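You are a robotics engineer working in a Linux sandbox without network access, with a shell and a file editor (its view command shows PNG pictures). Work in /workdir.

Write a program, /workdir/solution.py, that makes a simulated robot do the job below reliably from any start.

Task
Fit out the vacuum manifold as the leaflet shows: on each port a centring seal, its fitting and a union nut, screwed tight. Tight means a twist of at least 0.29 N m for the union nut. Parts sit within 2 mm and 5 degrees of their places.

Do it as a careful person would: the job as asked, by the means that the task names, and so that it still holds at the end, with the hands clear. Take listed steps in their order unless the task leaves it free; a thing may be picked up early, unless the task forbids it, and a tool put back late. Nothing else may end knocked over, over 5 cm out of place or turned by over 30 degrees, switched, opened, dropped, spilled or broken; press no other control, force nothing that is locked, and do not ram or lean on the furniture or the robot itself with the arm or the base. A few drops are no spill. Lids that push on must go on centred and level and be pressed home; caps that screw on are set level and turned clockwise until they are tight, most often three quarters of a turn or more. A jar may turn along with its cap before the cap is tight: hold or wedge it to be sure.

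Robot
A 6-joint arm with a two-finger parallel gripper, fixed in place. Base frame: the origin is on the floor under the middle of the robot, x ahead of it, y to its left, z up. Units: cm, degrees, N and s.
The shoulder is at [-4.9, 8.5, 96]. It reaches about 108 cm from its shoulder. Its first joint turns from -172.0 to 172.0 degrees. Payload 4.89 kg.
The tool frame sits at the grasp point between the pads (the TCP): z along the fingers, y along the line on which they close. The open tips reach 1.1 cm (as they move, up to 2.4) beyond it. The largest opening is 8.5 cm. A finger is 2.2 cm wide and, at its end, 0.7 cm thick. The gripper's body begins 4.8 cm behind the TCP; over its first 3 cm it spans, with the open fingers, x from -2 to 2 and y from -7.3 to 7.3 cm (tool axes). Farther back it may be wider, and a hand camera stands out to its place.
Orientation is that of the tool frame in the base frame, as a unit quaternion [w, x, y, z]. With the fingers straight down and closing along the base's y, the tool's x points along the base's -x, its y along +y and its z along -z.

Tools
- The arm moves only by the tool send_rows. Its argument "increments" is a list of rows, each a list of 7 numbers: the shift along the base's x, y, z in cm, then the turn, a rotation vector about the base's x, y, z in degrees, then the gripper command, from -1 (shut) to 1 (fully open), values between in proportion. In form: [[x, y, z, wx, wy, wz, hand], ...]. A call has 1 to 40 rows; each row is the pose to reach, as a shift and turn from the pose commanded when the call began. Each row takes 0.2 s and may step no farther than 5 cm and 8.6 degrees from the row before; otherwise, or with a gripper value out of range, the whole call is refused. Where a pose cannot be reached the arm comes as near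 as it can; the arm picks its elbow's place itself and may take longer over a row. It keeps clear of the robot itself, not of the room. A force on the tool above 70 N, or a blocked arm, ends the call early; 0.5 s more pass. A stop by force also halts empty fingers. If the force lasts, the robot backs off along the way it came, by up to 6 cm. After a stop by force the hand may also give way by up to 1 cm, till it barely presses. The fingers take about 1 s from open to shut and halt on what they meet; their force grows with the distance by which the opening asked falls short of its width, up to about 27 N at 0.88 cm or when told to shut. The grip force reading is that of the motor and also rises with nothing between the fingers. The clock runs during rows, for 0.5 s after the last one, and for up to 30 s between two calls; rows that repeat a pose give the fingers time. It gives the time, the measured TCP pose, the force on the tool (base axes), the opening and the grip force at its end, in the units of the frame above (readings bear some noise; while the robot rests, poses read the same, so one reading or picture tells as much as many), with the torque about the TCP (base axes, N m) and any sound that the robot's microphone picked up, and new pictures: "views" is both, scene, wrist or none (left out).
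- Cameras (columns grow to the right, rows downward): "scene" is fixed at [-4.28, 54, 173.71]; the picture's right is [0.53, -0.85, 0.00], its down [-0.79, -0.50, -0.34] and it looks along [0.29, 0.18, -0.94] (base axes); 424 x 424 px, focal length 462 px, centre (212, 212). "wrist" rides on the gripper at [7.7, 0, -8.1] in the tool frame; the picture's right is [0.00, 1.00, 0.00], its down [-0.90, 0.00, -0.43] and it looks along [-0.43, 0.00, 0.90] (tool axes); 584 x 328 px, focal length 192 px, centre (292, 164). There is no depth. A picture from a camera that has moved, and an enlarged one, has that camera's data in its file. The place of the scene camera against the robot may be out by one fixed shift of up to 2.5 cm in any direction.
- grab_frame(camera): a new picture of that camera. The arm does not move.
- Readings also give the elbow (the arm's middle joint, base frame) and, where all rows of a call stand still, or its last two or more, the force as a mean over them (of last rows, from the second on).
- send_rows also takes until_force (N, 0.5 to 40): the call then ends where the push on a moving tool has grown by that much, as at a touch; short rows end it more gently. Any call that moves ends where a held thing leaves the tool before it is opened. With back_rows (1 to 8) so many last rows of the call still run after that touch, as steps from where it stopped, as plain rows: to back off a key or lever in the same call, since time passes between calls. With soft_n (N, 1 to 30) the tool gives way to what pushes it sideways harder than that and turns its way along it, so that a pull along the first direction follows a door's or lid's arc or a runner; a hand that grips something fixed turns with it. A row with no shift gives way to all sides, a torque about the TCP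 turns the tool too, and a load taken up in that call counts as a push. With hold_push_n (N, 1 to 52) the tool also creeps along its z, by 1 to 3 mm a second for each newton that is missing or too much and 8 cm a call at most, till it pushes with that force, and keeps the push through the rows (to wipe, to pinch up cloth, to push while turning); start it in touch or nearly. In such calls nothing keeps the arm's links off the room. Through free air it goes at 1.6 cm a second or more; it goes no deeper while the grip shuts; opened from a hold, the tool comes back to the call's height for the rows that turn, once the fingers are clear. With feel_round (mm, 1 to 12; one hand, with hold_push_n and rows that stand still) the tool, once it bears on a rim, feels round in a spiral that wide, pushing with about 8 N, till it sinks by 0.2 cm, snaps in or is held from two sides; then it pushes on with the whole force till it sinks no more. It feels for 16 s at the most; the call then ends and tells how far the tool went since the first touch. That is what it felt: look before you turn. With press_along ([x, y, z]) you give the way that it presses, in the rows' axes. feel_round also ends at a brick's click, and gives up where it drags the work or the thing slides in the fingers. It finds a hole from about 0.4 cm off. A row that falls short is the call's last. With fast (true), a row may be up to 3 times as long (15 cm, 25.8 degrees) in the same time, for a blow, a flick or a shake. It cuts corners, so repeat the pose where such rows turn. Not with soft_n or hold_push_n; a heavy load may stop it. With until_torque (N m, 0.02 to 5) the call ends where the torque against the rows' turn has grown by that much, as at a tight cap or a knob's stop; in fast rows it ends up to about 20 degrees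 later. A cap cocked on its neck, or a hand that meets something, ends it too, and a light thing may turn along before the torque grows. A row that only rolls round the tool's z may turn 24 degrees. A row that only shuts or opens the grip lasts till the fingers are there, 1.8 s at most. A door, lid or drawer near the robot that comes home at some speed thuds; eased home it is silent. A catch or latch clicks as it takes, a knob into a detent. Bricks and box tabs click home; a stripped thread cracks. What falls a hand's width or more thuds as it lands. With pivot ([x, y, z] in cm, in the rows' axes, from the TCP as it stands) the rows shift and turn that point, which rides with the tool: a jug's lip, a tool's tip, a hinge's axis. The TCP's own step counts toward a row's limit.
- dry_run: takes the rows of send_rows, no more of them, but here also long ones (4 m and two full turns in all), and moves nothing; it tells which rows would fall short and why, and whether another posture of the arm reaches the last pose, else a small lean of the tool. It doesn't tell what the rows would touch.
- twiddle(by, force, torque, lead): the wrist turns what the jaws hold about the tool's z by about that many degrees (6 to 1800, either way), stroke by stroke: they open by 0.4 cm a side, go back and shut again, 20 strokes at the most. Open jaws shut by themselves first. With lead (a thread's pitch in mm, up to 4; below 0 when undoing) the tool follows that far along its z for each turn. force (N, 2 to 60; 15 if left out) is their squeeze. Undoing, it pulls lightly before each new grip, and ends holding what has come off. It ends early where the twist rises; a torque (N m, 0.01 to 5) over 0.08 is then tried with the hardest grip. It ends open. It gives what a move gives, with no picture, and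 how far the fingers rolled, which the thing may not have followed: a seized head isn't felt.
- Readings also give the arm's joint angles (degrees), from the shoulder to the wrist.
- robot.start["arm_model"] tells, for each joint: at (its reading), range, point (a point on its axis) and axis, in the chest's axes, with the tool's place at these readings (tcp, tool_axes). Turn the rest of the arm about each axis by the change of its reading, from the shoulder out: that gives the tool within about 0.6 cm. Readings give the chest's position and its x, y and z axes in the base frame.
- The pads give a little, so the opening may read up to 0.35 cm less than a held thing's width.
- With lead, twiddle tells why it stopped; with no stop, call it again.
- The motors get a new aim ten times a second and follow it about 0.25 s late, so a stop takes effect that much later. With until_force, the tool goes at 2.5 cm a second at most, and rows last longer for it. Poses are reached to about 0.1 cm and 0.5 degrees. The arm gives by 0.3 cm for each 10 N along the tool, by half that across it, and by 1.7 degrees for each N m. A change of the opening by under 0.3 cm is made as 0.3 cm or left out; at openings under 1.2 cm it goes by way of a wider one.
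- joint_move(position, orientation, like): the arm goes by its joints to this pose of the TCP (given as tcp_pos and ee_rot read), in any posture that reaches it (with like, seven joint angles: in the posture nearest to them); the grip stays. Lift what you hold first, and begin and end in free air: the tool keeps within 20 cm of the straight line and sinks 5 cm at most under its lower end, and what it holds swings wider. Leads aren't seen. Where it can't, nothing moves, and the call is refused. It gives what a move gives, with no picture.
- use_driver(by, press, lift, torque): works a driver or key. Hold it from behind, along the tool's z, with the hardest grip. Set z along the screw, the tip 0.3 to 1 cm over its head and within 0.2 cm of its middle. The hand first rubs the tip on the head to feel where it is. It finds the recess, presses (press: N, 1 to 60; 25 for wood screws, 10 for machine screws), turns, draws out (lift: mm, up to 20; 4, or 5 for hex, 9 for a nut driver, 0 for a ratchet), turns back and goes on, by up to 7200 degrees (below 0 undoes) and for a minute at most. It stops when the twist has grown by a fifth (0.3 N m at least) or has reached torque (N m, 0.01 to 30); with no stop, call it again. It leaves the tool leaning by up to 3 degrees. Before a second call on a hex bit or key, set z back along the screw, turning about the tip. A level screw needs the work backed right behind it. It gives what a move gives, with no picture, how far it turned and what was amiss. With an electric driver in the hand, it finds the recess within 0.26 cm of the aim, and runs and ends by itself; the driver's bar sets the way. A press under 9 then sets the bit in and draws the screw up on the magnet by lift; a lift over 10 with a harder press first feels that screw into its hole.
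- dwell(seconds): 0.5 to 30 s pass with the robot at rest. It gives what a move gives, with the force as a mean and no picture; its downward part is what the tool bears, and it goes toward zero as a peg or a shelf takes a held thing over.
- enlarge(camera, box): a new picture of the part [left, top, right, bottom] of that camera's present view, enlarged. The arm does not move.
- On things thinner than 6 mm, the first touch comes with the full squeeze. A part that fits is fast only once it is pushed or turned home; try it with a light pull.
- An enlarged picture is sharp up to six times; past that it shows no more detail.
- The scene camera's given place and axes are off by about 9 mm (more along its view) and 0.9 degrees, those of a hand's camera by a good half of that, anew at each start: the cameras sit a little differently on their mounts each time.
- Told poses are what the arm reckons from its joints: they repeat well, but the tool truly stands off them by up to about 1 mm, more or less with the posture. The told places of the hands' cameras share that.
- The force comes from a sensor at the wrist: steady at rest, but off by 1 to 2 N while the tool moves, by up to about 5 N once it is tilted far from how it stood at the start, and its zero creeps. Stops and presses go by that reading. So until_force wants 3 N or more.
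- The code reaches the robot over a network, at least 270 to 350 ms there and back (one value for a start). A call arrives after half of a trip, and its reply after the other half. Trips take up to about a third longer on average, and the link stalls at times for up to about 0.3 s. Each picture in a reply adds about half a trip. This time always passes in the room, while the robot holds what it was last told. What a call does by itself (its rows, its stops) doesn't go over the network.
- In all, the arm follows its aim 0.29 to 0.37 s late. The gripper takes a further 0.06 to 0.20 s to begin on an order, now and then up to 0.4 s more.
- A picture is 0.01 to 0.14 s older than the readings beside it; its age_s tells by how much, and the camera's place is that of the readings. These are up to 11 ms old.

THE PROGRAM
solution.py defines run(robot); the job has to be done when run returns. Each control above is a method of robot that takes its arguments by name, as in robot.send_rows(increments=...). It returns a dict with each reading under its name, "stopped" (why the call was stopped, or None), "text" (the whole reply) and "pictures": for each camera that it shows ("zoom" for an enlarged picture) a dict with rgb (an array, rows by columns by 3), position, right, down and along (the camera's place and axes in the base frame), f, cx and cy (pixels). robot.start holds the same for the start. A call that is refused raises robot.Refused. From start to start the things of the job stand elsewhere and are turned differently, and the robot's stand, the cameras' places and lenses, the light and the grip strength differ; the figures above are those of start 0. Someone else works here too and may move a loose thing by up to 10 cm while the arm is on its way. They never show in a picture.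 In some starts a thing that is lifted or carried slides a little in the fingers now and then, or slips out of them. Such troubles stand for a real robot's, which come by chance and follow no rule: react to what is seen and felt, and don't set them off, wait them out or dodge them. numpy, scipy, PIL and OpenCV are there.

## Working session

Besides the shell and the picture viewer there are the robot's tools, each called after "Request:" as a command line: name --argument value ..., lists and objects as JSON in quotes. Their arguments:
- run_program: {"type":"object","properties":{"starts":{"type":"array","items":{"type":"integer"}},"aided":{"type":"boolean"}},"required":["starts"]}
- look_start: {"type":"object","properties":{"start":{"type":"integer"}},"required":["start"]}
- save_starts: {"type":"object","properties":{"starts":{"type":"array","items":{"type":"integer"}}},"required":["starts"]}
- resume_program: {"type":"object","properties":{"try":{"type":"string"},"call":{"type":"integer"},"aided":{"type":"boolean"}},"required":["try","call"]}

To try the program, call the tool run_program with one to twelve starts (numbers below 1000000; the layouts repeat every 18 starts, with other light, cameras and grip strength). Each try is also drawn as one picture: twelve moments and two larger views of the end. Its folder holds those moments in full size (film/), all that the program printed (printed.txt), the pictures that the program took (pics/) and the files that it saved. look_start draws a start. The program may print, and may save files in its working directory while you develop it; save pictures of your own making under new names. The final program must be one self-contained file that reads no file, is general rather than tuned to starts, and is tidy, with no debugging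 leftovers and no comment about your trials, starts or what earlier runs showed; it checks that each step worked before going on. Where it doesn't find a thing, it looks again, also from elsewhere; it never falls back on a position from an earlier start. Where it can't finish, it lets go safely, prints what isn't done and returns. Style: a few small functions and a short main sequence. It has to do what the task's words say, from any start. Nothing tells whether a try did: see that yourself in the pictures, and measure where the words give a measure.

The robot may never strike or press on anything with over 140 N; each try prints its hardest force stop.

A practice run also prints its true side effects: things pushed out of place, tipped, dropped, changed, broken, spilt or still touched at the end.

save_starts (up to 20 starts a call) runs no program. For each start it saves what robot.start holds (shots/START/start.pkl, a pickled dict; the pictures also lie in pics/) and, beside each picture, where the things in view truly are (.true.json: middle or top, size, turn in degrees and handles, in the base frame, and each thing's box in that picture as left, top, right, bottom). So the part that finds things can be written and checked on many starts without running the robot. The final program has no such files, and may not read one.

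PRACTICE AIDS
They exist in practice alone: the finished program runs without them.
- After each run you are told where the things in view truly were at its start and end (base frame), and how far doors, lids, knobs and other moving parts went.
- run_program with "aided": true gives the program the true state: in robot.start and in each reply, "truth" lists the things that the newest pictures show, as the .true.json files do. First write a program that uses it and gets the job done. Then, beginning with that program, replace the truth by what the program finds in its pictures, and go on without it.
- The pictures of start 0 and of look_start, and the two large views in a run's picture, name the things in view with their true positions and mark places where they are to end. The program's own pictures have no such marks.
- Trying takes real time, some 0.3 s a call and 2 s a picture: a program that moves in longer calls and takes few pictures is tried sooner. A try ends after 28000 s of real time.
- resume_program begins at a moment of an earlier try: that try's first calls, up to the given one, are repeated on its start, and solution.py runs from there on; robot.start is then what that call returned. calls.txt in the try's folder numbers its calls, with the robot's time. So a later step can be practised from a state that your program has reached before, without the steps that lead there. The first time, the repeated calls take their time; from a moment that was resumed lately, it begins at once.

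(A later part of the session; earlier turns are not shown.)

```bash
cd /workdir && ls . src dev && wc -l src/*.py && cat src/a_head.py src/b_vision.py
```

```text
.:
dev
pics
runs
shots
solution.py
src
start0

dev:
aided.py
b1.py
b2.py
b3.py
b4.py
ba.py
base.py
build.sh
cal.npy
chk.py
data.pkl
data.py
drop.py
ev.py
ev2.py
exp1.py
exp2.py
exp3.py
exp4.py
exp5.py
exp6.py
exp7.py
fake.py
fit0.py
harness.py
meas.py
meas2.py
meas3.py
meas4.py
mont.py
mv.py
n.sh
off.py
ports.pkl
slips.py
spec.py
src_v1
t1.py
t2.py
t3.py
t4.py
tr.py
v1.py
v2.py

src:
a_head.py
b_vision.py
c_arm.py
d_bench.py
e_job.py
  130 src/a_head.py
  196 src/b_vision.py
  175 src/c_arm.py
  295 src/d_bench.py
  296 src/e_job.py
 1092 total
"""Fit out the vacuum manifold: three seals, three fittings, three union nuts.

All parts are round, so the hand camera finds them by their edges. Lengths are
in cm and angles in degrees. The hand's stance is a heading (where its camera
faces) and a tilt (how far its fingers lean that way). A grasp is the place of
the held part's foot in the tool frame.
"""
import itertools
from collections import namedtuple

import cv2
import numpy as np
from scipy.optimize import least_squares
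from scipy.spatial.transform import Rotation

UP, ORIGIN = np.array([0.0, 0.0, 1.0]), np.zeros(3)

# body: (bottom, top, radius) cylinders; rings: (height, radius) edges;
# pinch: (width, height, tool z) of the place where the pads close;
# seat: the foot's height over the port's face once the part is set on;
# warmth: the range of its colour; crispness: how strongly its edges show.
Shape = namedtuple("Shape", "name body rings pinch seat warmth crispness")
Part = namedtuple("Part", "shape foot axis", defaults=[UP])
# tilt: that of the hand when the held part is upright.
Hold = namedtuple("Hold", "shape grasp tilt")

FLANGE = ((0, 0.4, 1.8), (0.4, 0.85, 1.25))
FLANGE_RINGS = ((0, 1.8), (0, 0.9), (0.4, 1.8), (0.85, 1.23))
BLUE, GREY, RED = (-1, -0.2), (-0.25, 0.45), (0.35, 1)
PORT = Shape("port", ((-1.8, 0, 2.0),), ((0, 1.2), (-0.15, 1.1), (0, 1.9)),
             (4.0, 0, 0), 0, GREY, 0.7)
SEAL = Shape("centring seal", ((0.35, 0.75, 1.6), (0, 1.1, 1.06)),
             ((1.1, 0.83), (1.0, 1.07), (0.55, 1.6), (0.1, 1.07), (0, 0.83)),
             (3.2, 0.55, 1.95), -0.35, GREY, 0.7)
GAUGE = Shape("blue gauge head", FLANGE + ((0.85, 2.2, 0.9), (2.2, 6.5, 1.22), (6.5, 7.4, 0.6)),
              FLANGE_RINGS + ((2.25, 1.22), (4.4, 1.24), (4.8, 1.24), (6.38, 1.21), (7.32, 0.6)),
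              (2.4, 4.8, 0), 0.4, BLUE, 0.53)
NOZZLE = Shape("hose nozzle", FLANGE + ((0.85, 5.4, 0.93),),
               FLANGE_RINGS + ((5.4, 0.53), (5.4, 0.95)), (1.85, 4.5, 0), 0.4, GREY, 0.55)
VALVE = Shape("red vent valve", FLANGE + ((0.85, 3.35, 1.03), (3.9, 5.6, 1.17)),
              FLANGE_RINGS + ((3.35, 1.03), (3.9, 1.17), (5.54, 1.17), (5.6, 0.25)),
              (2.2, 4.5, 0), 0.4, RED, 0.48)
NUT = Shape("union nut", ((0, 2.5, 2.58),),
            ((2.5, 1.4), (2.42, 1.33), (2.5, 2.45), (2.38, 2.55), (0, 2.55), (0, 2.1)),
            (5.2, 1.25, 1.7), -0.45, GREY, 0.56)
FITTINGS = (GAUGE, NOZZLE, VALVE)

BENCH_GUESS, SHOULDER = 74.0, np.array([6.0, 0.0, 96.0])
PORT_HEIGHT, PORT_SPACING, REST_HEIGHT = 8.8, 10.0, 1.2
TILES = ((0, -16), (-28, -16), (-28, 8), (0, 8), (28, 8), (28, -16))
PITCH, THREAD_LENGTH = 0.3, 0.75
TWIST_NEEDED, TWIST_AIMED = 0.33, 0.45
FULL_OPENING, FINGER_GAP = 8.52, 1.5
LEAN, TILT_LIMITS = 25, (-60, 40)
MOST_STEPS = 40
FAIR_MATCH, GOOD_MATCH, SURE_MATCH = 0.5, 0.7, 0.92


class Mishap(Exception):
    """A step went wrong, but may be tried again."""


class Failure(Exception):
    """The job cannot be carried on."""


def facing(heading):
    angle = np.radians(heading)
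    return np.stack([np.cos(angle), np.sin(angle), 0 * angle], -1)


def bearing(vector):
    return np.degrees(np.arctan2(vector[..., 1], vector[..., 0]))


def unit(vectors):
    return vectors / np.linalg.norm(vectors, axis=-1, keepdims=True)


def apart(first, second):
    """The distance of two places as seen from above."""
    return np.linalg.norm((first - second)[..., :2], axis=-1)


def lattice(*axes):
    return np.array(list(itertools.product(*axes)), float)


def square_to(axis):
    """Two directions at right angles to the axis and to each other."""
    return np.linalg.svd(axis[None])[2][1:]


def lean_of(axis, heading):
    """How far an axis leans from the upright towards the heading."""
    return np.degrees(np.arctan2(facing(heading) @ axis, axis[2]))


def is_upright(part, within=5):
    return part.axis[2] > np.cos(np.radians(within))


def height_of(shape):
    return max(top for _, top, _ in shape.body)


def middle_of(part):
    return part.foot + height_of(part.shape) / 2 * part.axis


def pinch_point(part):
    return part.foot + part.shape.pinch[1] * part.axis


def turned_to(part, axis):
    return Part(part.shape, middle_of(part) - height_of(part.shape) / 2 * axis, axis)


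def balls_of(parts):
    """Balls (x, y, z, radius) strung along the axes of the parts."""
    return [(*(part.foot + z * part.axis), radius) for part in parts
            for bottom, top, radius in part.shape.body for z in np.arange(top, bottom, -1.0)]


def foot_height(shape, rise):
    """The foot's height over the part's lowest point, given the upward share of its axis."""
    spread = np.sqrt(max(1 - rise ** 2, 0))
    return max(radius * spread - end * rise for *ends, radius in shape.body for end in ends)


# ---------------------------------------------------------------- seeing

def edge_field(tone, floor):
    """Each pixel's edge direction, doubled, as a vector of length 0 (no edge) to 1 (sharp)."""
    gx, gy = (cv2.Sobel(tone, cv2.CV_32F, *way) / 8 for way in ((1, 0), (0, 1)))
    strength = np.sqrt((gx * gx + gy * gy).sum(2, keepdims=True)) + 1e-6
    doubled = np.dstack([(gx * gx - gy * gy).sum(2), (2 * gx * gy).sum(2)])
    return doubled / (strength * (strength + floor))


class View:
    """A picture with the place and axes of its camera."""

    def __init__(self, picture, position, axes):
        self.position, self.axes = position, axes.as_matrix()
        self.f, self.centre = picture["f"], np.array([picture["cx"], picture["cy"]])
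        self.rgb = picture["rgb"].astype(np.float32)
        self.tone = cv2.GaussianBlur(np.sqrt(self.rgb), (0, 0), 0.7)
        self.edges = edge_field(self.tone, 0.6)

    def project(self, points):
        local = (points - self.position) @ self.axes
        return self.centre + self.f * local[..., :2] / np.maximum(local[..., 2:], 0.1)

    def sample(self, image, points):
        pixels = (np.atleast_2d(self.project(points)) - 0.5).astype(np.float32)
        pixels = pixels if pixels.ndim == 3 else pixels[None]
        return cv2.remap(image, pixels, None, cv2.INTER_LINEAR)

    def warmth(self, points):
        """From -1 where the points look blue to 1 where they look red or brown."""
        red, _, blue = np.moveaxis(self.sample(self.rgb, points) + 4, -1, 0)
        return (red - blue) / (red + blue)

    def screened(self, points, balls):
        """Whether the points lie in one line of sight with any ball (x, y, z, radius)."""
        sight, offsets = unit(points - self.position), balls[:, :3] - self.position
        return ((offsets ** 2).sum(1) - (sight @ offsets.T) ** 2 < balls[:, 3] ** 2).any(-1)


def flat_grid(centre, half, cell):
    steps = np.arange(-half, half + cell / 2, cell)
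    x, y = np.meshgrid(steps, steps)
    return centre + np.stack([x, y, 0 * x], -1)


def peaks(grid, score, least, count):
    """The places and scores of the highest hills of a score over a level grid."""
    width = int(2 / (grid[0, 1, 0] - grid[0, 0, 0]))
    top = (score == cv2.dilate(score, np.ones((width, width)))) & (score > least)
    best = np.argsort(-score[top])[:count]
    return grid[top][best], score[top][best]


def ring_peaks(view, shape, centre, half, count, least=-0.5, cell=0.15):
    """The likeliest places (with scores) of an upright part within a level square."""
    grid, score = flat_grid(centre, half + 3, cell), 0
    rings = [(z, radius) for z, radius in shape.rings if z > 0.3 or shape is PORT]
    for z, radius in rings:
        edges = edge_field(view.sample(view.tone, grid + z * UP), 2 * cell)
        x, y, _ = np.moveaxis(flat_grid(0, cell * int(radius / cell + 3), cell), -1, 0)
        ring = np.exp(-0.5 * ((np.hypot(x, y) - radius) / (0.5 * cell)) ** 2)
        ring, angle = ring / ring.sum() / len(rings), 2 * np.arctan2(y, x)
        score += cv2.filter2D(edges[..., 0], -1, ring * np.cos(angle))
        score += cv2.filter2D(edges[..., 1], -1, ring * np.sin(angle))
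    score[np.abs(grid - centre).max(-1) > half] = -1
    return peaks(grid, score, least, count)


def outline(shape, axis, to_camera):
    """Points and tangents of those rings and flanks of a part that it does not hide itself."""
    side = unit(np.cross(axis, to_camera) + 1e-9)
    frame = np.array([np.cross(side, axis), side, axis])
    eye, out = frame @ to_camera, facing(np.arange(0, 360, 10))
    points = [radius * out + z * UP for z, radius in shape.rings]
    tangents = [np.cross(UP, out)] * len(points)
    for (bottom, top, radius), sign in itertools.product(shape.body, (1, -1)):
        if eye[0] > radius:
            flank = radius * facing(sign * np.degrees(np.arccos(radius / eye[0])))
            points.append(flank + np.outer(np.arange(bottom + 0.1, top, 0.25), UP))
            tangents.append(np.tile(UP, (len(points[-1]), 1)))
    points, tangents = np.vstack(points), np.vstack(tangents)
    way = points[:, None] + np.arange(0.25, 7, 0.2)[:, None] * unit(eye - points)[:, None]
    off_axis, hidden = np.hypot(way[..., 0], way[..., 1]), False
    for bottom, top, radius in shape.body:
        inside = np.abs(way[..., 2] - (bottom + top) / 2) < (top - bottom) / 2 - 0.03
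        hidden |= (inside & (off_axis < radius - 0.06)).any(1)
    return points[~hidden] @ frame, tangents[~hidden] @ frame


def best_pose(view, shape, middles, axes, blur):
    """The part, of all these middles and axes, whose outline lies best on the picture's edges."""
    distance = np.linalg.norm(middles.mean(0) - view.position)
    edges = cv2.GaussianBlur(view.edges, (0, 0), blur * view.f / distance)
    best = None, -1
    for axis in axes:
        feet = middles - height_of(shape) / 2 * axis
        points, tangents = outline(shape, axis, view.position - feet.mean(0))
        ends = [view.project(feet.mean(0) + points + step * tangents) for step in (0, 0.01)]
        dx, dy = (ends[1] - ends[0]).T
        length = np.hypot(dx, dy) + 1e-9
        wanted = np.stack([dy * dy - dx * dx, -2 * dx * dy], -1) / length[:, None]
        wanted -= np.outer(length, wanted.sum(0)) / length.sum()  # mere stripes count for nothing
        wanted /= length.sum() * shape.crispness
        scores = view.sample(edges, feet[:, None] + points).reshape(len(feet), -1) @ wanted.ravel()
        if scores.max() > best[1]:
            best = Part(shape, feet[scores.argmax()], axis), scores.max()
    return best


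def fit(view, part, shifts, turns=np.zeros((0, 3))):
    """Shift and lean the part in the given directions till it fits best; gives it and its score."""
    offsets = lattice(*[range(-2, 3)] * len(shifts)) @ shifts
    leans = lattice(*[(-1, 0, 1)] * len(turns)) @ turns
    for step in 0.1 * 0.7 ** np.arange(8):
        part, score = best_pose(view, part.shape, middle_of(part) + step * offsets,
                                unit(part.axis + step * leans), 0.6 * step)
    return part, score


def free_fit(view, part, may_lean=True):
    """Fit the part with every freedom; a wrong colour halves its score."""
    shifts = np.vstack([view.axes.T[:2], 3 * unit(middle_of(part) - view.position)])
    part, score = fit(view, part, shifts, square_to(part.axis)[:2 * may_lean])
    skin = 0.4 * part.shape.pinch[0] * facing(np.arange(0, 360, 30))[:, :2] @ square_to(part.axis)
    warmth = np.median(view.warmth(pinch_point(part) + skin))
    return part, score if part.shape.warmth[0] < warmth < part.shape.warmth[1] else score / 2


def spot(view, shape, guess, spread):
    """An upright part that stands near the guess, at its height, and its score."""
    places, _ = ring_peaks(view, shape, guess, spread, 1, cell=0.1)
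    return fit(view, Part(shape, places[0]), np.eye(3)[:2])


def score_of(match):
    return match[1]


def match_standing(view, shapes, place):
    """The best match of a part that stands on the bench or the seal rest near the place."""
    guesses = [spot(view, shape, place + REST_HEIGHT / 2 * (shape is SEAL) * UP, 2.5)[0]
               for shape in shapes]
    guesses += [turned_to(part, -UP) for part in guesses if part.shape is NUT]
    return max((free_fit(view, guess) for guess in guesses), key=score_of)


def match_tumbled(view, shapes, middles, most_lean=180):
    """The best match of a part that lies any way round with its middle near one of these."""
    rise = np.linspace(1, -1, 360)
    axes = np.sqrt(1 - rise ** 2)[:, None] * facing(137.5 * np.arange(360)) + np.outer(rise, UP)
    axes = sorted(axes[rise >= np.cos(np.radians(most_lean))], key=bearing)
    guesses = [best_pose(view, shape, middles, sector, 0.12)[0]
               for shape in shapes for sector in np.array_split(axes, 8)]
    return max((free_fit(view, guess) for guess in guesses), key=score_of)


def settled(view, part, score, level):
    """Stand a seen part level, and exactly on the bench or the rest, if it is nearly so."""
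    if part.shape is SEAL and part.axis[2] < 0:
        part = turned_to(part, -part.axis)
    if abs(part.axis[2]) > 0.9:
        plain, plain_score = free_fit(view, turned_to(part, np.sign(part.axis[2]) * UP), False)
        part = plain if plain_score > score - 0.08 else part
    sink = part.foot[2] - foot_height(part.shape, part.axis[2]) - level
    if part.shape is SEAL and abs(sink - REST_HEIGHT) < 0.35:
        sink -= REST_HEIGHT
    if sink > 0.35:
        return part
    sight = middle_of(part) - view.position
    return fit(view, part._replace(foot=part.foot - sight * sink / sight[2]), np.eye(3)[:2])[0]


def is_seated(view, part):
    seen, score = free_fit(view, part)
    return (score > FAIR_MATCH and is_upright(seen) and apart(seen.foot, part.foot) < 0.3
            and abs(seen.foot[2] - part.foot[2]) < 0.45)


def spot_ports(view, centre):
    """The three ports, from the blue label to the red one, or None."""
    places, scores = ring_peaks(view, PORT, centre, 45, 20)
    patch = flat_grid(0, 0.5, 0.25).reshape(-1, 3) - (PORT_HEIGHT - 0.5) * UP
    best, ports = 0.2, None
    for trio in map(list, itertools.permutations(range(len(places)), 3)):
        first, middle, last = places[trio]
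        if (scores[trio].min() > best and abs(apart(first, last) - 2 * PORT_SPACING) < 2
                and apart(first + last, 2 * middle) < 0.8):
            along = unit(last - first)
            strip = middle + 3.4 * np.cross(along, UP) + np.outer((-10, 10, -14, 0, 14), along)
            blue, red, *plate = view.warmth(strip[:, None] + patch).mean(1)
            if blue < np.median(plate) - 0.08 and red > max(plate) + 0.04:
                best, ports = scores[trio].min(), places[trio]
    return ports
```

```bash
cd /workdir && cat src/c_arm.py src/d_bench.py
```

```text
# ---------------------------------------------------------------- moving

def posture(stances):
    """The tool's orientation in each (heading, tilt)."""
    return Rotation.from_euler("ZY", np.multiply(stances, (1, -1)) + (0, 180), degrees=True)


def camera_axes(picture):
    return Rotation.from_matrix(np.array([picture[a] for a in ("right", "down", "along")]).T)


def way_between(start, end, grasp, step=4.0, turn=7.5):
    """TCP places and stances on the straight way between two (point, stance) pairs."""
    start, end = np.hstack(start), np.hstack(end)
    shift, swing = np.split(end - start, [3])
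    count = np.ceil(max(1, np.linalg.norm(shift) / step, np.linalg.norm(swing) / turn))
    points, stances = np.split(np.linspace(start, end, int(count) + 1), [3], axis=1)
    return points - posture(stances).apply(grasp), stances


class Arm:
    """The arm with its gripper and its hand camera."""

    def __init__(self, robot):
        self.robot, self.state, self.hand, self.hold = robot, robot.start, 1.0, None
        self.lens = robot.start["pictures"]["wrist"]
        axes = camera_axes(self.lens)
        self.mount = self.rotation().inv() * axes
        self.camera = np.r_[axes.inv().apply(self.lens["position"] - self.place()), 0, 0, 0]

    def rotation(self):
        return Rotation.from_quat(np.roll(self.state["ee_rot"], -1))

    def place(self, grasp=ORIGIN):
        return self.state["tcp_pos"] + self.rotation().apply(grasp)

    def opening(self):
        return self.state["gripper_width"]

    def stance(self):
        _, across, along = self.rotation().as_matrix().T
        rough = self.state["joint angles"][0] - self.state["joint angles"][6]
        heading = rough + (bearing(across) - rough + 90) % 360 - 180
        return np.array([heading, np.degrees(np.arctan2(along @ facing(heading), -along[2]))])

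    def send(self, rows, **stops):
        """Run rows; tells whether they ran to their end."""
        rows = [[*map(float, row), self.hand] for row in rows]
        self.state = self.robot.send_rows(increments=rows, **stops)
        return not self.state["stopped"]

    def follow(self, places, stances, from_here=True, **stops):
        """Run through TCP places and stances; tells whether no wanted stop came in between."""
        turns = posture(stances)
        if from_here:
            places = np.vstack([self.place(), places[1:]])
            turns = Rotation.concatenate([self.rotation(), turns[1:]])
        per_call = min(39, int(170 / max(1, np.abs(np.diff(stances, axis=0)).sum(1).max())))
        for first in range(0, len(places) - 1, per_call):
            later = slice(first + 1, first + 1 + per_call)
            rows = np.hstack([places[later] - places[first],
                              (turns[later] * turns[first].inv()).as_rotvec(degrees=True)])
            if not self.send([*rows, rows[-1]], **stops):
                if stops:
                    return False
                raise Mishap(self.state["stopped"])
        return True

    def move(self, point, stance, grasp=ORIGIN, step=4.0, **stops):
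        """Bring the grasp straight to the point."""
        start = self.place(grasp), self.stance()
        return self.follow(*way_between(start, (point, stance), grasp, step), **stops)

    def grip(self, opening):
        self.hand = float(np.clip(2 * opening / FULL_OPENING - 1, -1, 1))
        self.send([np.zeros(6)])

    def holding(self):
        return self.hold is not None and abs(self.opening() - self.hold.shape.pinch[0]) < 0.45

    def snap(self, point=None, half=None):
        """A picture, enlarged to so many cm round the point, with the TCP's place."""
        if point is None:
            return self.robot.grab_frame(camera="wrist")["pictures"]["wrist"], self.place()
        local = (self.rotation() * self.mount).inv().apply(point - self.place()) - self.camera[:3]
        whole, scale = np.array(self.lens["rgb"].shape[1::-1]), self.lens["f"] / max(local[2], 1)
        size = np.round(whole * np.clip(2 * half * scale / whole[1], 1 / 6, 0.9))
        corner = np.clip(np.round((whole - size) / 2 + scale * local[:2]), 0, whole - size)
        box = [int(edge) for edge in (*corner, *(corner + size))]
        return self.robot.enlarge(camera="wrist", box=box)["pictures"]["zoom"], self.place()

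    def view(self, picture, tcp):
        axes = camera_axes(picture)
        return View(picture, tcp + axes.apply(self.camera[:3]),
                    axes * Rotation.from_rotvec(self.camera[3:]))

    def look(self, point=None, half=None):
        return self.view(*self.snap(point, half))


def wrist_links(places, stances):
    """The direction of the wrist's middle axis, and the inner and outer end of its first axis."""
    along = posture(stances).apply(UP)
    wrist = places - 24.2 * along
    offset = np.arcsin(np.minimum(13.4 / apart(wrist, SHOULDER), 1))
    sideways = facing(bearing(wrist - SHOULDER) - np.degrees(offset) + 90)
    axis = unit(np.cross(along, sideways))
    return axis, wrist - 10 * axis, wrist - 10 * axis - 13.4 * sideways


def reachable(places, stances):
    """Whether the elbow and the wrist's roll allow these TCP places and stances."""
    axis, _, forearm_end = wrist_links(places, stances)
    roll = np.degrees(np.arccos(np.clip((axis * posture(stances).apply((-1, 0, 0))).sum(-1), -1, 1)))
    return (np.linalg.norm(forearm_end - SHOULDER, axis=-1) < 80.5) & (roll < 160)


def finger_reach(opening):
    """How far the fingertips stand out beyond the TCP."""
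    return np.interp(opening, (1.5, 3.2, 5.2, 6.4, 8.5), (2.38, 2.29, 2.0, 1.74, 1.03))


def hand_balls(opening):
    """Balls (x, y, z, radius in the tool frame) that enclose the hand."""
    tip, half = finger_reach(opening), opening / 2
    finger = [(x, half + out, tip - back, radius) for x in (-0.7, 0, 0.7)
              for out, back, radius in ((0.35, 0.45, 0.45), (0.4, 1.3, 0.5), (0.5, 2.3, 0.6))]
    finger += [(0, half + 1.0, tip - 3.8, 1.2), (0, half + 1.6, -3.8, 1.5),
               (0, half + 1.6, -6, 1.6), (0, half + 1.2, -8.2, 1.8), (0, 2, -6.8, 2.2)]
    body = [(0, 0, -12, 4), (0, 0, -18, 4.5), (0, 0, -24, 5.5), (-4.7, 0, -9.9, 2.3),
            (8.3, 0, -9.4, 2.2)]
    return np.vstack([finger, np.multiply(finger, (1, -1, 1, 1)), body])


def gaps(places, stances, balls, columns):
    """Pose by pose, how far the balls and the wrist lie beside and over each column."""
    hands = places[:, None] + balls[:, :3] @ posture(stances).inv().as_matrix()
    wrists = np.linspace(*wrist_links(places, stances)[1:], 3, axis=1)
    for centres in np.hstack([hands, wrists]):
        yield (apart(centres[:, None], columns[:, :3]) - columns[:, 3],
               centres[:, 2:] - columns[:, 2], np.r_[balls[:, 3], 6, 6, 6.5][:, None])


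def clearance(*layout):
    """For each pose, the least gap to the columns (x, y, top, radius)."""
    return np.array([(np.where(np.minimum(beside, over) > 0, np.hypot(beside, over),
                               np.maximum(beside, over)) - radii).min()
                     for beside, over, radii in gaps(*layout)])


def lift_needed(*layout):
    """For each pose, how much higher it must be to pass over the columns near it."""
    return np.array([(radii + 0.6 - over)[beside < radii + 1.5].max()
                     for beside, over, radii in gaps(*layout)])


def pinch_of(shape, tilt, lean):
    """The point in the tool frame by which to take a leaning part, fingertips off the bench."""
    width, height, depth = shape.pinch
    tilt, lean = np.radians((tilt, lean))
    aside = -0.45 * np.sin(tilt + lean)
    room = foot_height(shape, np.cos(lean)) + height * np.cos(lean) - 0.2
    room += aside * np.sin(tilt) - 1.1 * abs(np.sin(tilt))
    return np.array([aside, 0, max(depth, finger_reach(width) - room / np.cos(tilt))])


def axis_in_hand(tilt):
    """In the tool frame, the axis of a part that is upright when the hand has this tilt."""
    return posture((0, tilt)).inv().apply(UP)


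def grasp_of(shape, tilt, lean=0):
    return pinch_of(shape, tilt, lean) - shape.pinch[1] * axis_in_hand(tilt + lean)


# ---------------------------------------------------------------- the bench

class Bench:
    """What is known of the bench: the manifold, the loose parts and all that is in the way."""

    def __init__(self, ports):
        self.ports, self.level = ports, ports[1, 2] - PORT_HEIGHT
        self.heading = (bearing(ports[2] - ports[0]) + 90 + 150) % 360 - 150
        self.stacks, self.loose, self.surveyed = [[], [], []], [], False
        self.walls, self.leaflet, self.rest, self.first_views = [], [], [], None
        self.tried_grips = []
        self.fixed = [(*port, 2.0) for port in ports]
        self.fixed += [(*self.place(x, 0, 5.2), 2.1) for x in range(-14, 15)]
        self.fixed += [(*self.place(x, y, 0.8), 1.7) for x in range(-15, 16, 2) for y in (-3, 3)]

    def place(self, right, back, up=0.0):
        """From the manifold's own axes to the base frame."""
        return (self.ports[1] + np.multiply.outer(right, facing(self.heading - 90))
                + np.multiply.outer(back, facing(self.heading))
                + np.multiply.outer(np.subtract(up, PORT_HEIGHT), UP))

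    def parts(self):
        return [*self.loose, *itertools.chain(*self.stacks)]

    def missing(self):
        """The shapes of which fewer are known than the job takes."""
        return [shape for shape in (SEAL, *FITTINGS, NUT)
                if sum(part.shape is shape for part in self.parts()) < 3 - 2 * (shape in FITTINGS)]

    def strays(self):
        """The loose parts that do not stand upright on the bench."""
        return [part for part in self.loose
                if not is_upright(part, 10) or part.foot[2] > self.level + 4]

    def steps_left(self):
        """The shapes still to be mounted, each with its port's number, in the leaflet's order."""
        return [(shape, number) for layer, shapes in enumerate(((SEAL,) * 3, FITTINGS, (NUT,) * 3))
                for number, shape in enumerate(shapes) if len(self.stacks[number]) <= layer]

    def seated(self, shape, number):
        """A part of this shape as it finally sits on that port."""
        return Part(shape, self.ports[number] + (shape.seat - THREAD_LENGTH * (shape is NUT)) * UP)

    def columns(self, but=None, walls=True):
        """All that is in the way, as upright columns (x, y, top, radius)."""
        parts = [(x, y, z + radius * np.hypot(*part.axis[:2]), radius)
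                 for part in self.parts() if part is not but for x, y, z, radius in balls_of([part])]
        return np.array(self.fixed + self.leaflet + self.rest + parts + self.walls * walls)

    def explains(self, view, points):
        """Whether what the view shows at these points is a known part, a port or the leaflet."""
        balls = balls_of(self.parts() + [Part(PORT, port) for port in self.ports]) + self.leaflet
        return view.screened(points, np.array(balls) + (0, 0, 0, 0.5))

    def note_rest(self, views):
        """The seal rest is whatever looks blue and is nothing else."""
        self.rest = []
        for view, tile in zip(views, TILES):
            cells = self.place(*(tile + lattice(np.arange(-14, 14, 0.6), np.arange(-12, 12, 0.6))).T,
                               REST_HEIGHT)
            cells = cells[view.warmth(cells)[0] < -0.08]
            self.rest += [(*cell, 0.4) for cell in cells[~self.explains(view, cells)]]

    def note_walls(self, view):
        """Where the brown bench ends sideways in something grey, a wall may stand."""
        for side in (-1, 1):
            out, back = np.meshgrid(np.arange(20, 70, 0.5), np.arange(-12, 5))
            warmth = np.median(view.warmth(self.place(side * out, back)), axis=0)
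            drop = warmth[:-4] - warmth[4:]
            if drop.max() > 0.1:
                edge = out[0, drop.argmax() + 2]
                self.walls.append((*self.place(side * (edge + 1000), 0, 200), 1000))

    def note_leaflet(self, view):
        """Find the leaflet's foot as the best edge between white paper and bench."""
        def on_leaflet(right, up, turn):
            back = np.where(up > 0, 0.53 * up, up)
            return (np.multiply.outer(right, facing(self.heading - 90 + turn))
                    + np.multiply.outer(back, facing(self.heading + turn))
                    + np.multiply.outer(np.maximum(up, 0), UP))

        paper = lattice((-20.3, -19, -14, -7, 0, 7, 14, 19, 20.3), (0.6, 1.5, 3))
        around = np.vstack([lattice((-20, -14, -7, 0, 7, 14, 20), (-0.6, -2)),
                            lattice((-23, -21.7, 21.7, 23), (0.6, 1.5, 3))])
        feet = self.place(*lattice(np.arange(-25, 25), np.arange(4, 28, 0.5)).T)

        def contrast(turn):
            bright = [view.sample(view.tone[..., 2], feet[:, None] + on_leaflet(*points.T, turn))
                      for points in (paper, around)]
            return bright[0].mean(1) - bright[1].mean(1)

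        turn = max(range(-24, 25, 2), key=lambda turn: contrast(turn).max())
        sheet = on_leaflet(*lattice(np.linspace(-20.5, 20.5, 22), np.arange(1.5, 28, 2)).T, turn)
        self.leaflet = [(*top, 1.1) for top in feet[contrast(turn).argmax()] + sheet]


def arched(places, stances, balls, columns, step):
    """The same way, raised into one arch over the columns, from its start to its end."""
    heights = places[:, 2] + lift_needed(places, stances, balls, columns)
    heights[[0, -1]] = np.maximum(heights[[0, -1]], places[[0, -1], 2])
    heights = np.minimum(np.maximum.accumulate(heights), np.maximum.accumulate(heights[::-1])[::-1])
    index = np.arange(len(heights))
    heights = (heights - step * np.maximum(np.abs(index - index[:, None]) - 1, 0)).max(1)
    arch = list(zip(np.c_[places[:, :2], heights], stances))
    ways = [way_between((places[0], stances[0]), arch[0], ORIGIN, step), zip(*arch),
            way_between(arch[-1], (places[-1], stances[-1]), ORIGIN, step)]
    return [np.vstack(pieces) for pieces in zip(*ways)]


def travel(arm, bench, point, stance, grasp=ORIGIN):
    """Cross the bench to the point: low with a part in the hand, else well above it all."""
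    balls, step, floor = hand_balls(arm.opening()), 3.0, bench.level + 8
    if arm.hold:
        held = Part(arm.hold.shape, arm.hold.grasp, axis_in_hand(arm.hold.tilt))
        balls, step, floor = np.vstack([balls, balls_of([held])]), 2.0, bench.level + 0.7
    columns = np.vstack([bench.columns(walls=False), (*point[:2], floor, 500)])
    start, end, hub = (arm.place(grasp), arm.stance()), (point, stance), bench.place(0, -14, 10)
    options = []
    for route in ([start, end], [start, (hub, start[1]), (hub, stance), end]):
        legs = [way_between(*leg, grasp, step) for leg in zip(route, route[1:])]
        way = arched(*map(np.vstack, zip(*legs)), balls, columns, step)
        room = clearance(*way, balls, bench.columns()) - 5 * ~reachable(*way)
        options.append((way, min(room.min(), 0.5) - 0.2 * len(options)))
    arm.follow(*max(options, key=score_of)[0])


def hover(arm, bench, point, height, turn=0):
    """Bring the hand over the point, or as near to that as is safe and within reach."""
    stances = np.tile((bench.heading + turn, 0), (40, 1))
    places = np.linspace(point + height * UP + 2 * facing(stances[0, 0]), bench.place(0, -14, 30), 40)
    room = clearance(places, stances, hand_balls(FULL_OPENING), bench.columns())
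    travel(arm, bench, places[(reachable(places, stances) & (room > 2)).argmax()], stances[0])


def find_ports(arm):
    """Look over the bench, first where the scene camera is aimed, till the manifold shows."""
    scene = arm.robot.start["pictures"]["scene"]
    aim = scene["position"] + scene["along"] * (BENCH_GUESS - scene["position"][2]) / scene["along"][2]
    arm.move(np.r_[arm.place()[:2], BENCH_GUESS + 34], arm.stance())
    for out, aside in lattice((68, 58, 76), (0, -15, 15)):
        heading = bearing(aim) + aside
        arm.move(out * facing(heading) + (BENCH_GUESS + 34) * UP, (heading, 0))
        view = arm.look()
        ports = spot_ports(view, out * facing(heading) + (BENCH_GUESS + PORT_HEIGHT) * UP)
        if ports is not None:
            scale = 2 * PORT_SPACING / apart(ports[0], ports[2])
            return view.position + scale * (ports - view.position)
    raise Failure("the manifold was not found")


def row_of_ports(pose):
    return pose[:3] + np.outer((-1, 0, 1), PORT_SPACING * facing(pose[3]))


def feel_port(arm, port):
    """The height of a port's face, found by a light touch with the fingertips."""
    stance = arm.stance()
    arm.grip(3.0)
    arm.move(port + 3.2 * UP, stance)
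    if arm.move(port + 1.4 * UP, stance, step=0.07, until_force=3):
        raise Failure("the port is not where it was seen")
    height = arm.place()[2] - finger_reach(3.0)
    arm.move(port + 7 * UP, stance)
    arm.grip(FULL_OPENING)
    return height


def calibrate(arm, ports):
    """See the ports from several stances; solve for their places and the camera's mount."""
    rough, snaps, felt = Bench(ports), [], []
    for aside, tilt, height in ((0, 0, 21), (70, 0, 9), (-70, 0, 9), (0, LEAN, 7), (0, 0, 7)):
        heading = rough.heading + aside
        arm.move(ports[1] + height * UP - 0.2 * tilt * facing(heading), (heading, tilt))
        snaps += [(index, *arm.snap(port, 4.5)) for index, port in enumerate(ports)]

    def misses(unknown):
        places, turn = row_of_ports(unknown[6:]), Rotation.from_rotvec(unknown[3:6])
        seen = [camera_axes(picture).inv().apply(places[index] - tcp) - unknown[:3]
                for index, picture, tcp in snaps]
        return np.r_[np.cross(seen, turn.apply(rays)).ravel(), 5 * (unknown[8] - np.array(felt))]

    unknown = np.r_[arm.camera, ports[1], rough.heading - 90]
    for spread in (2.0, 0.5):
        rays = []
        for index, *snap in snaps:
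            view = arm.view(*snap)
            port, _ = free_fit(view, spot(view, PORT, row_of_ports(unknown[6:])[index], spread)[0])
            rays.append(unit((port.foot - view.position) @ view.axes))
        unknown = least_squares(misses, unknown, loss="soft_l1", f_scale=0.03).x
        arm.camera = unknown[:6]
        if np.median(np.abs(misses(unknown))) > 0.1:
            raise Failure("the views of the ports do not agree")
        felt = felt or [feel_port(arm, unknown[6:9])]
    return row_of_ports(unknown[6:])


def study_bench(arm):
    bench = Bench(calibrate(arm, find_ports(arm)))
    arm.move(bench.place(0, 0, 34), (bench.heading, 0))
    view = arm.look()
    bench.note_walls(view)
    bench.note_leaflet(view)
    return bench


def add_match(bench, view, part, score):
    if score > GOOD_MATCH and part.shape in bench.missing() and not any(
            np.linalg.norm(middle_of(part) - middle_of(other)) < 1.5 for other in bench.loose):
        bench.loose.append(settled(view, part, score, bench.level))


def check_ports(arm, bench, turn):
    """Note what really sits on each unfinished port; gives the views of them by number."""
    hover(arm, bench, bench.ports[1], 13, turn)
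    arm.grip(FULL_OPENING)
    views = {number: arm.look(port + 3 * UP, 6) for number, port in enumerate(bench.ports)
             if len(bench.stacks[number]) < 3}
    for number, view in views.items():
        stack = [bench.seated(shape, number) for shape in (SEAL, FITTINGS[number])]
        del stack[len(bench.stacks[number]) + 1:]
        while stack and not is_seated(view, stack[-1]):
            stack.pop()
        bench.stacks[number] = stack
    return views


def scan_tile(arm, bench, centre, turn):
    """Note the parts that stand on this stretch of the bench; gives the view of it."""
    hover(arm, bench, centre, 26, turn)
    view = arm.look(centre, 18)
    hints = [hint for shape in bench.missing() for hint in zip(*ring_peaks(
        view, shape, centre + REST_HEIGHT / 2 * (shape is SEAL) * UP, 21, 4, 0.33))]
    for place, _ in sorted(hints, key=score_of, reverse=True):
        place = np.r_[place[:2], bench.level]
        if bench.missing() and apart(place, centre) < 21 and not bench.explains(view, place + UP):
            close = arm.look(place + 2 * UP, 5.5)
            add_match(bench, close, *match_standing(close, (SEAL, *FITTINGS, NUT), place))
    return view


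def changed_places(bench, views):
    """The places where something unknown has turned up since the first look, likeliest first."""
    hints = []
    for view, first, tile in zip(views, bench.first_views, TILES):
        grid = flat_grid(bench.place(*tile, 1), 20, 0.25)
        change = np.log((view.sample(view.tone, grid) + 1) / (first.sample(first.tone, grid) + 1))
        fresh = (np.abs(change - np.median(change)).max(2) > 0.12) | (view is first)
        fresh[fresh] = ~bench.explains(view, grid[fresh])
        edges = fresh * np.linalg.norm(view.sample(view.edges, grid), axis=2)
        hints += zip(*peaks(grid, cv2.GaussianBlur(edges, (0, 0), 4), 0.03, 4))
    places = [place for place, _ in sorted(hints, key=score_of, reverse=True)]
    return [place for index, place in enumerate(places)
            if all(apart(place, other) > 2.5 for other in places[:index])]


def searches(arm, bench, port_views, views, turn):
    """Look for a missing part on the ports and wherever the bench has changed; yields matches."""
    for number, view in port_views.items():
        due = (SEAL, FITTINGS[number], NUT)[len(bench.stacks[number]):]
        if shapes := [shape for shape in due if shape in bench.missing()]:
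            across = np.arange(-2, 2.1, 0.2)
            middles = bench.ports[number] + lattice(across, across, np.arange(0.5, 9, 1.2))
            yield view, *match_tumbled(view, shapes, middles, 40)
    for place in changed_places(bench, views)[:6]:
        hover(arm, bench, place, 14, turn)
        view = arm.look(place, 6.5)
        middles = flat_grid(place + 0.5 * UP, 3, 0.2).reshape(-1, 3)
        yield view, *match_tumbled(view, bench.missing(), middles)


def look_around(arm, bench, turn):
    """Take stock of the ports and the bench, and search for any part that has fallen."""
    bench.loose, doubtful = [], []
    port_views = check_ports(arm, bench, turn) if bench.first_views else {}
    views = [scan_tile(arm, bench, bench.place(*tile), turn) for tile in TILES]
    bench.first_views = bench.first_views or views
    matches = searches(arm, bench, port_views, views, turn)
    while bench.missing() and (match := next(matches, None)):
        if match[2] > SURE_MATCH:
            add_match(bench, *match)
        doubtful.append(match)
    for match in sorted(doubtful, key=lambda match: -match[2]):
        add_match(bench, *match)
    bench.note_rest(views)


def survey(arm, bench):
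    for turn in (0, 35, -35):
        look_around(arm, bench, turn)
        if bench.strays() or not bench.missing():
            bench.surveyed = True
            return
    raise Failure(f"a {bench.missing()[0].name} is nowhere to be seen")
```

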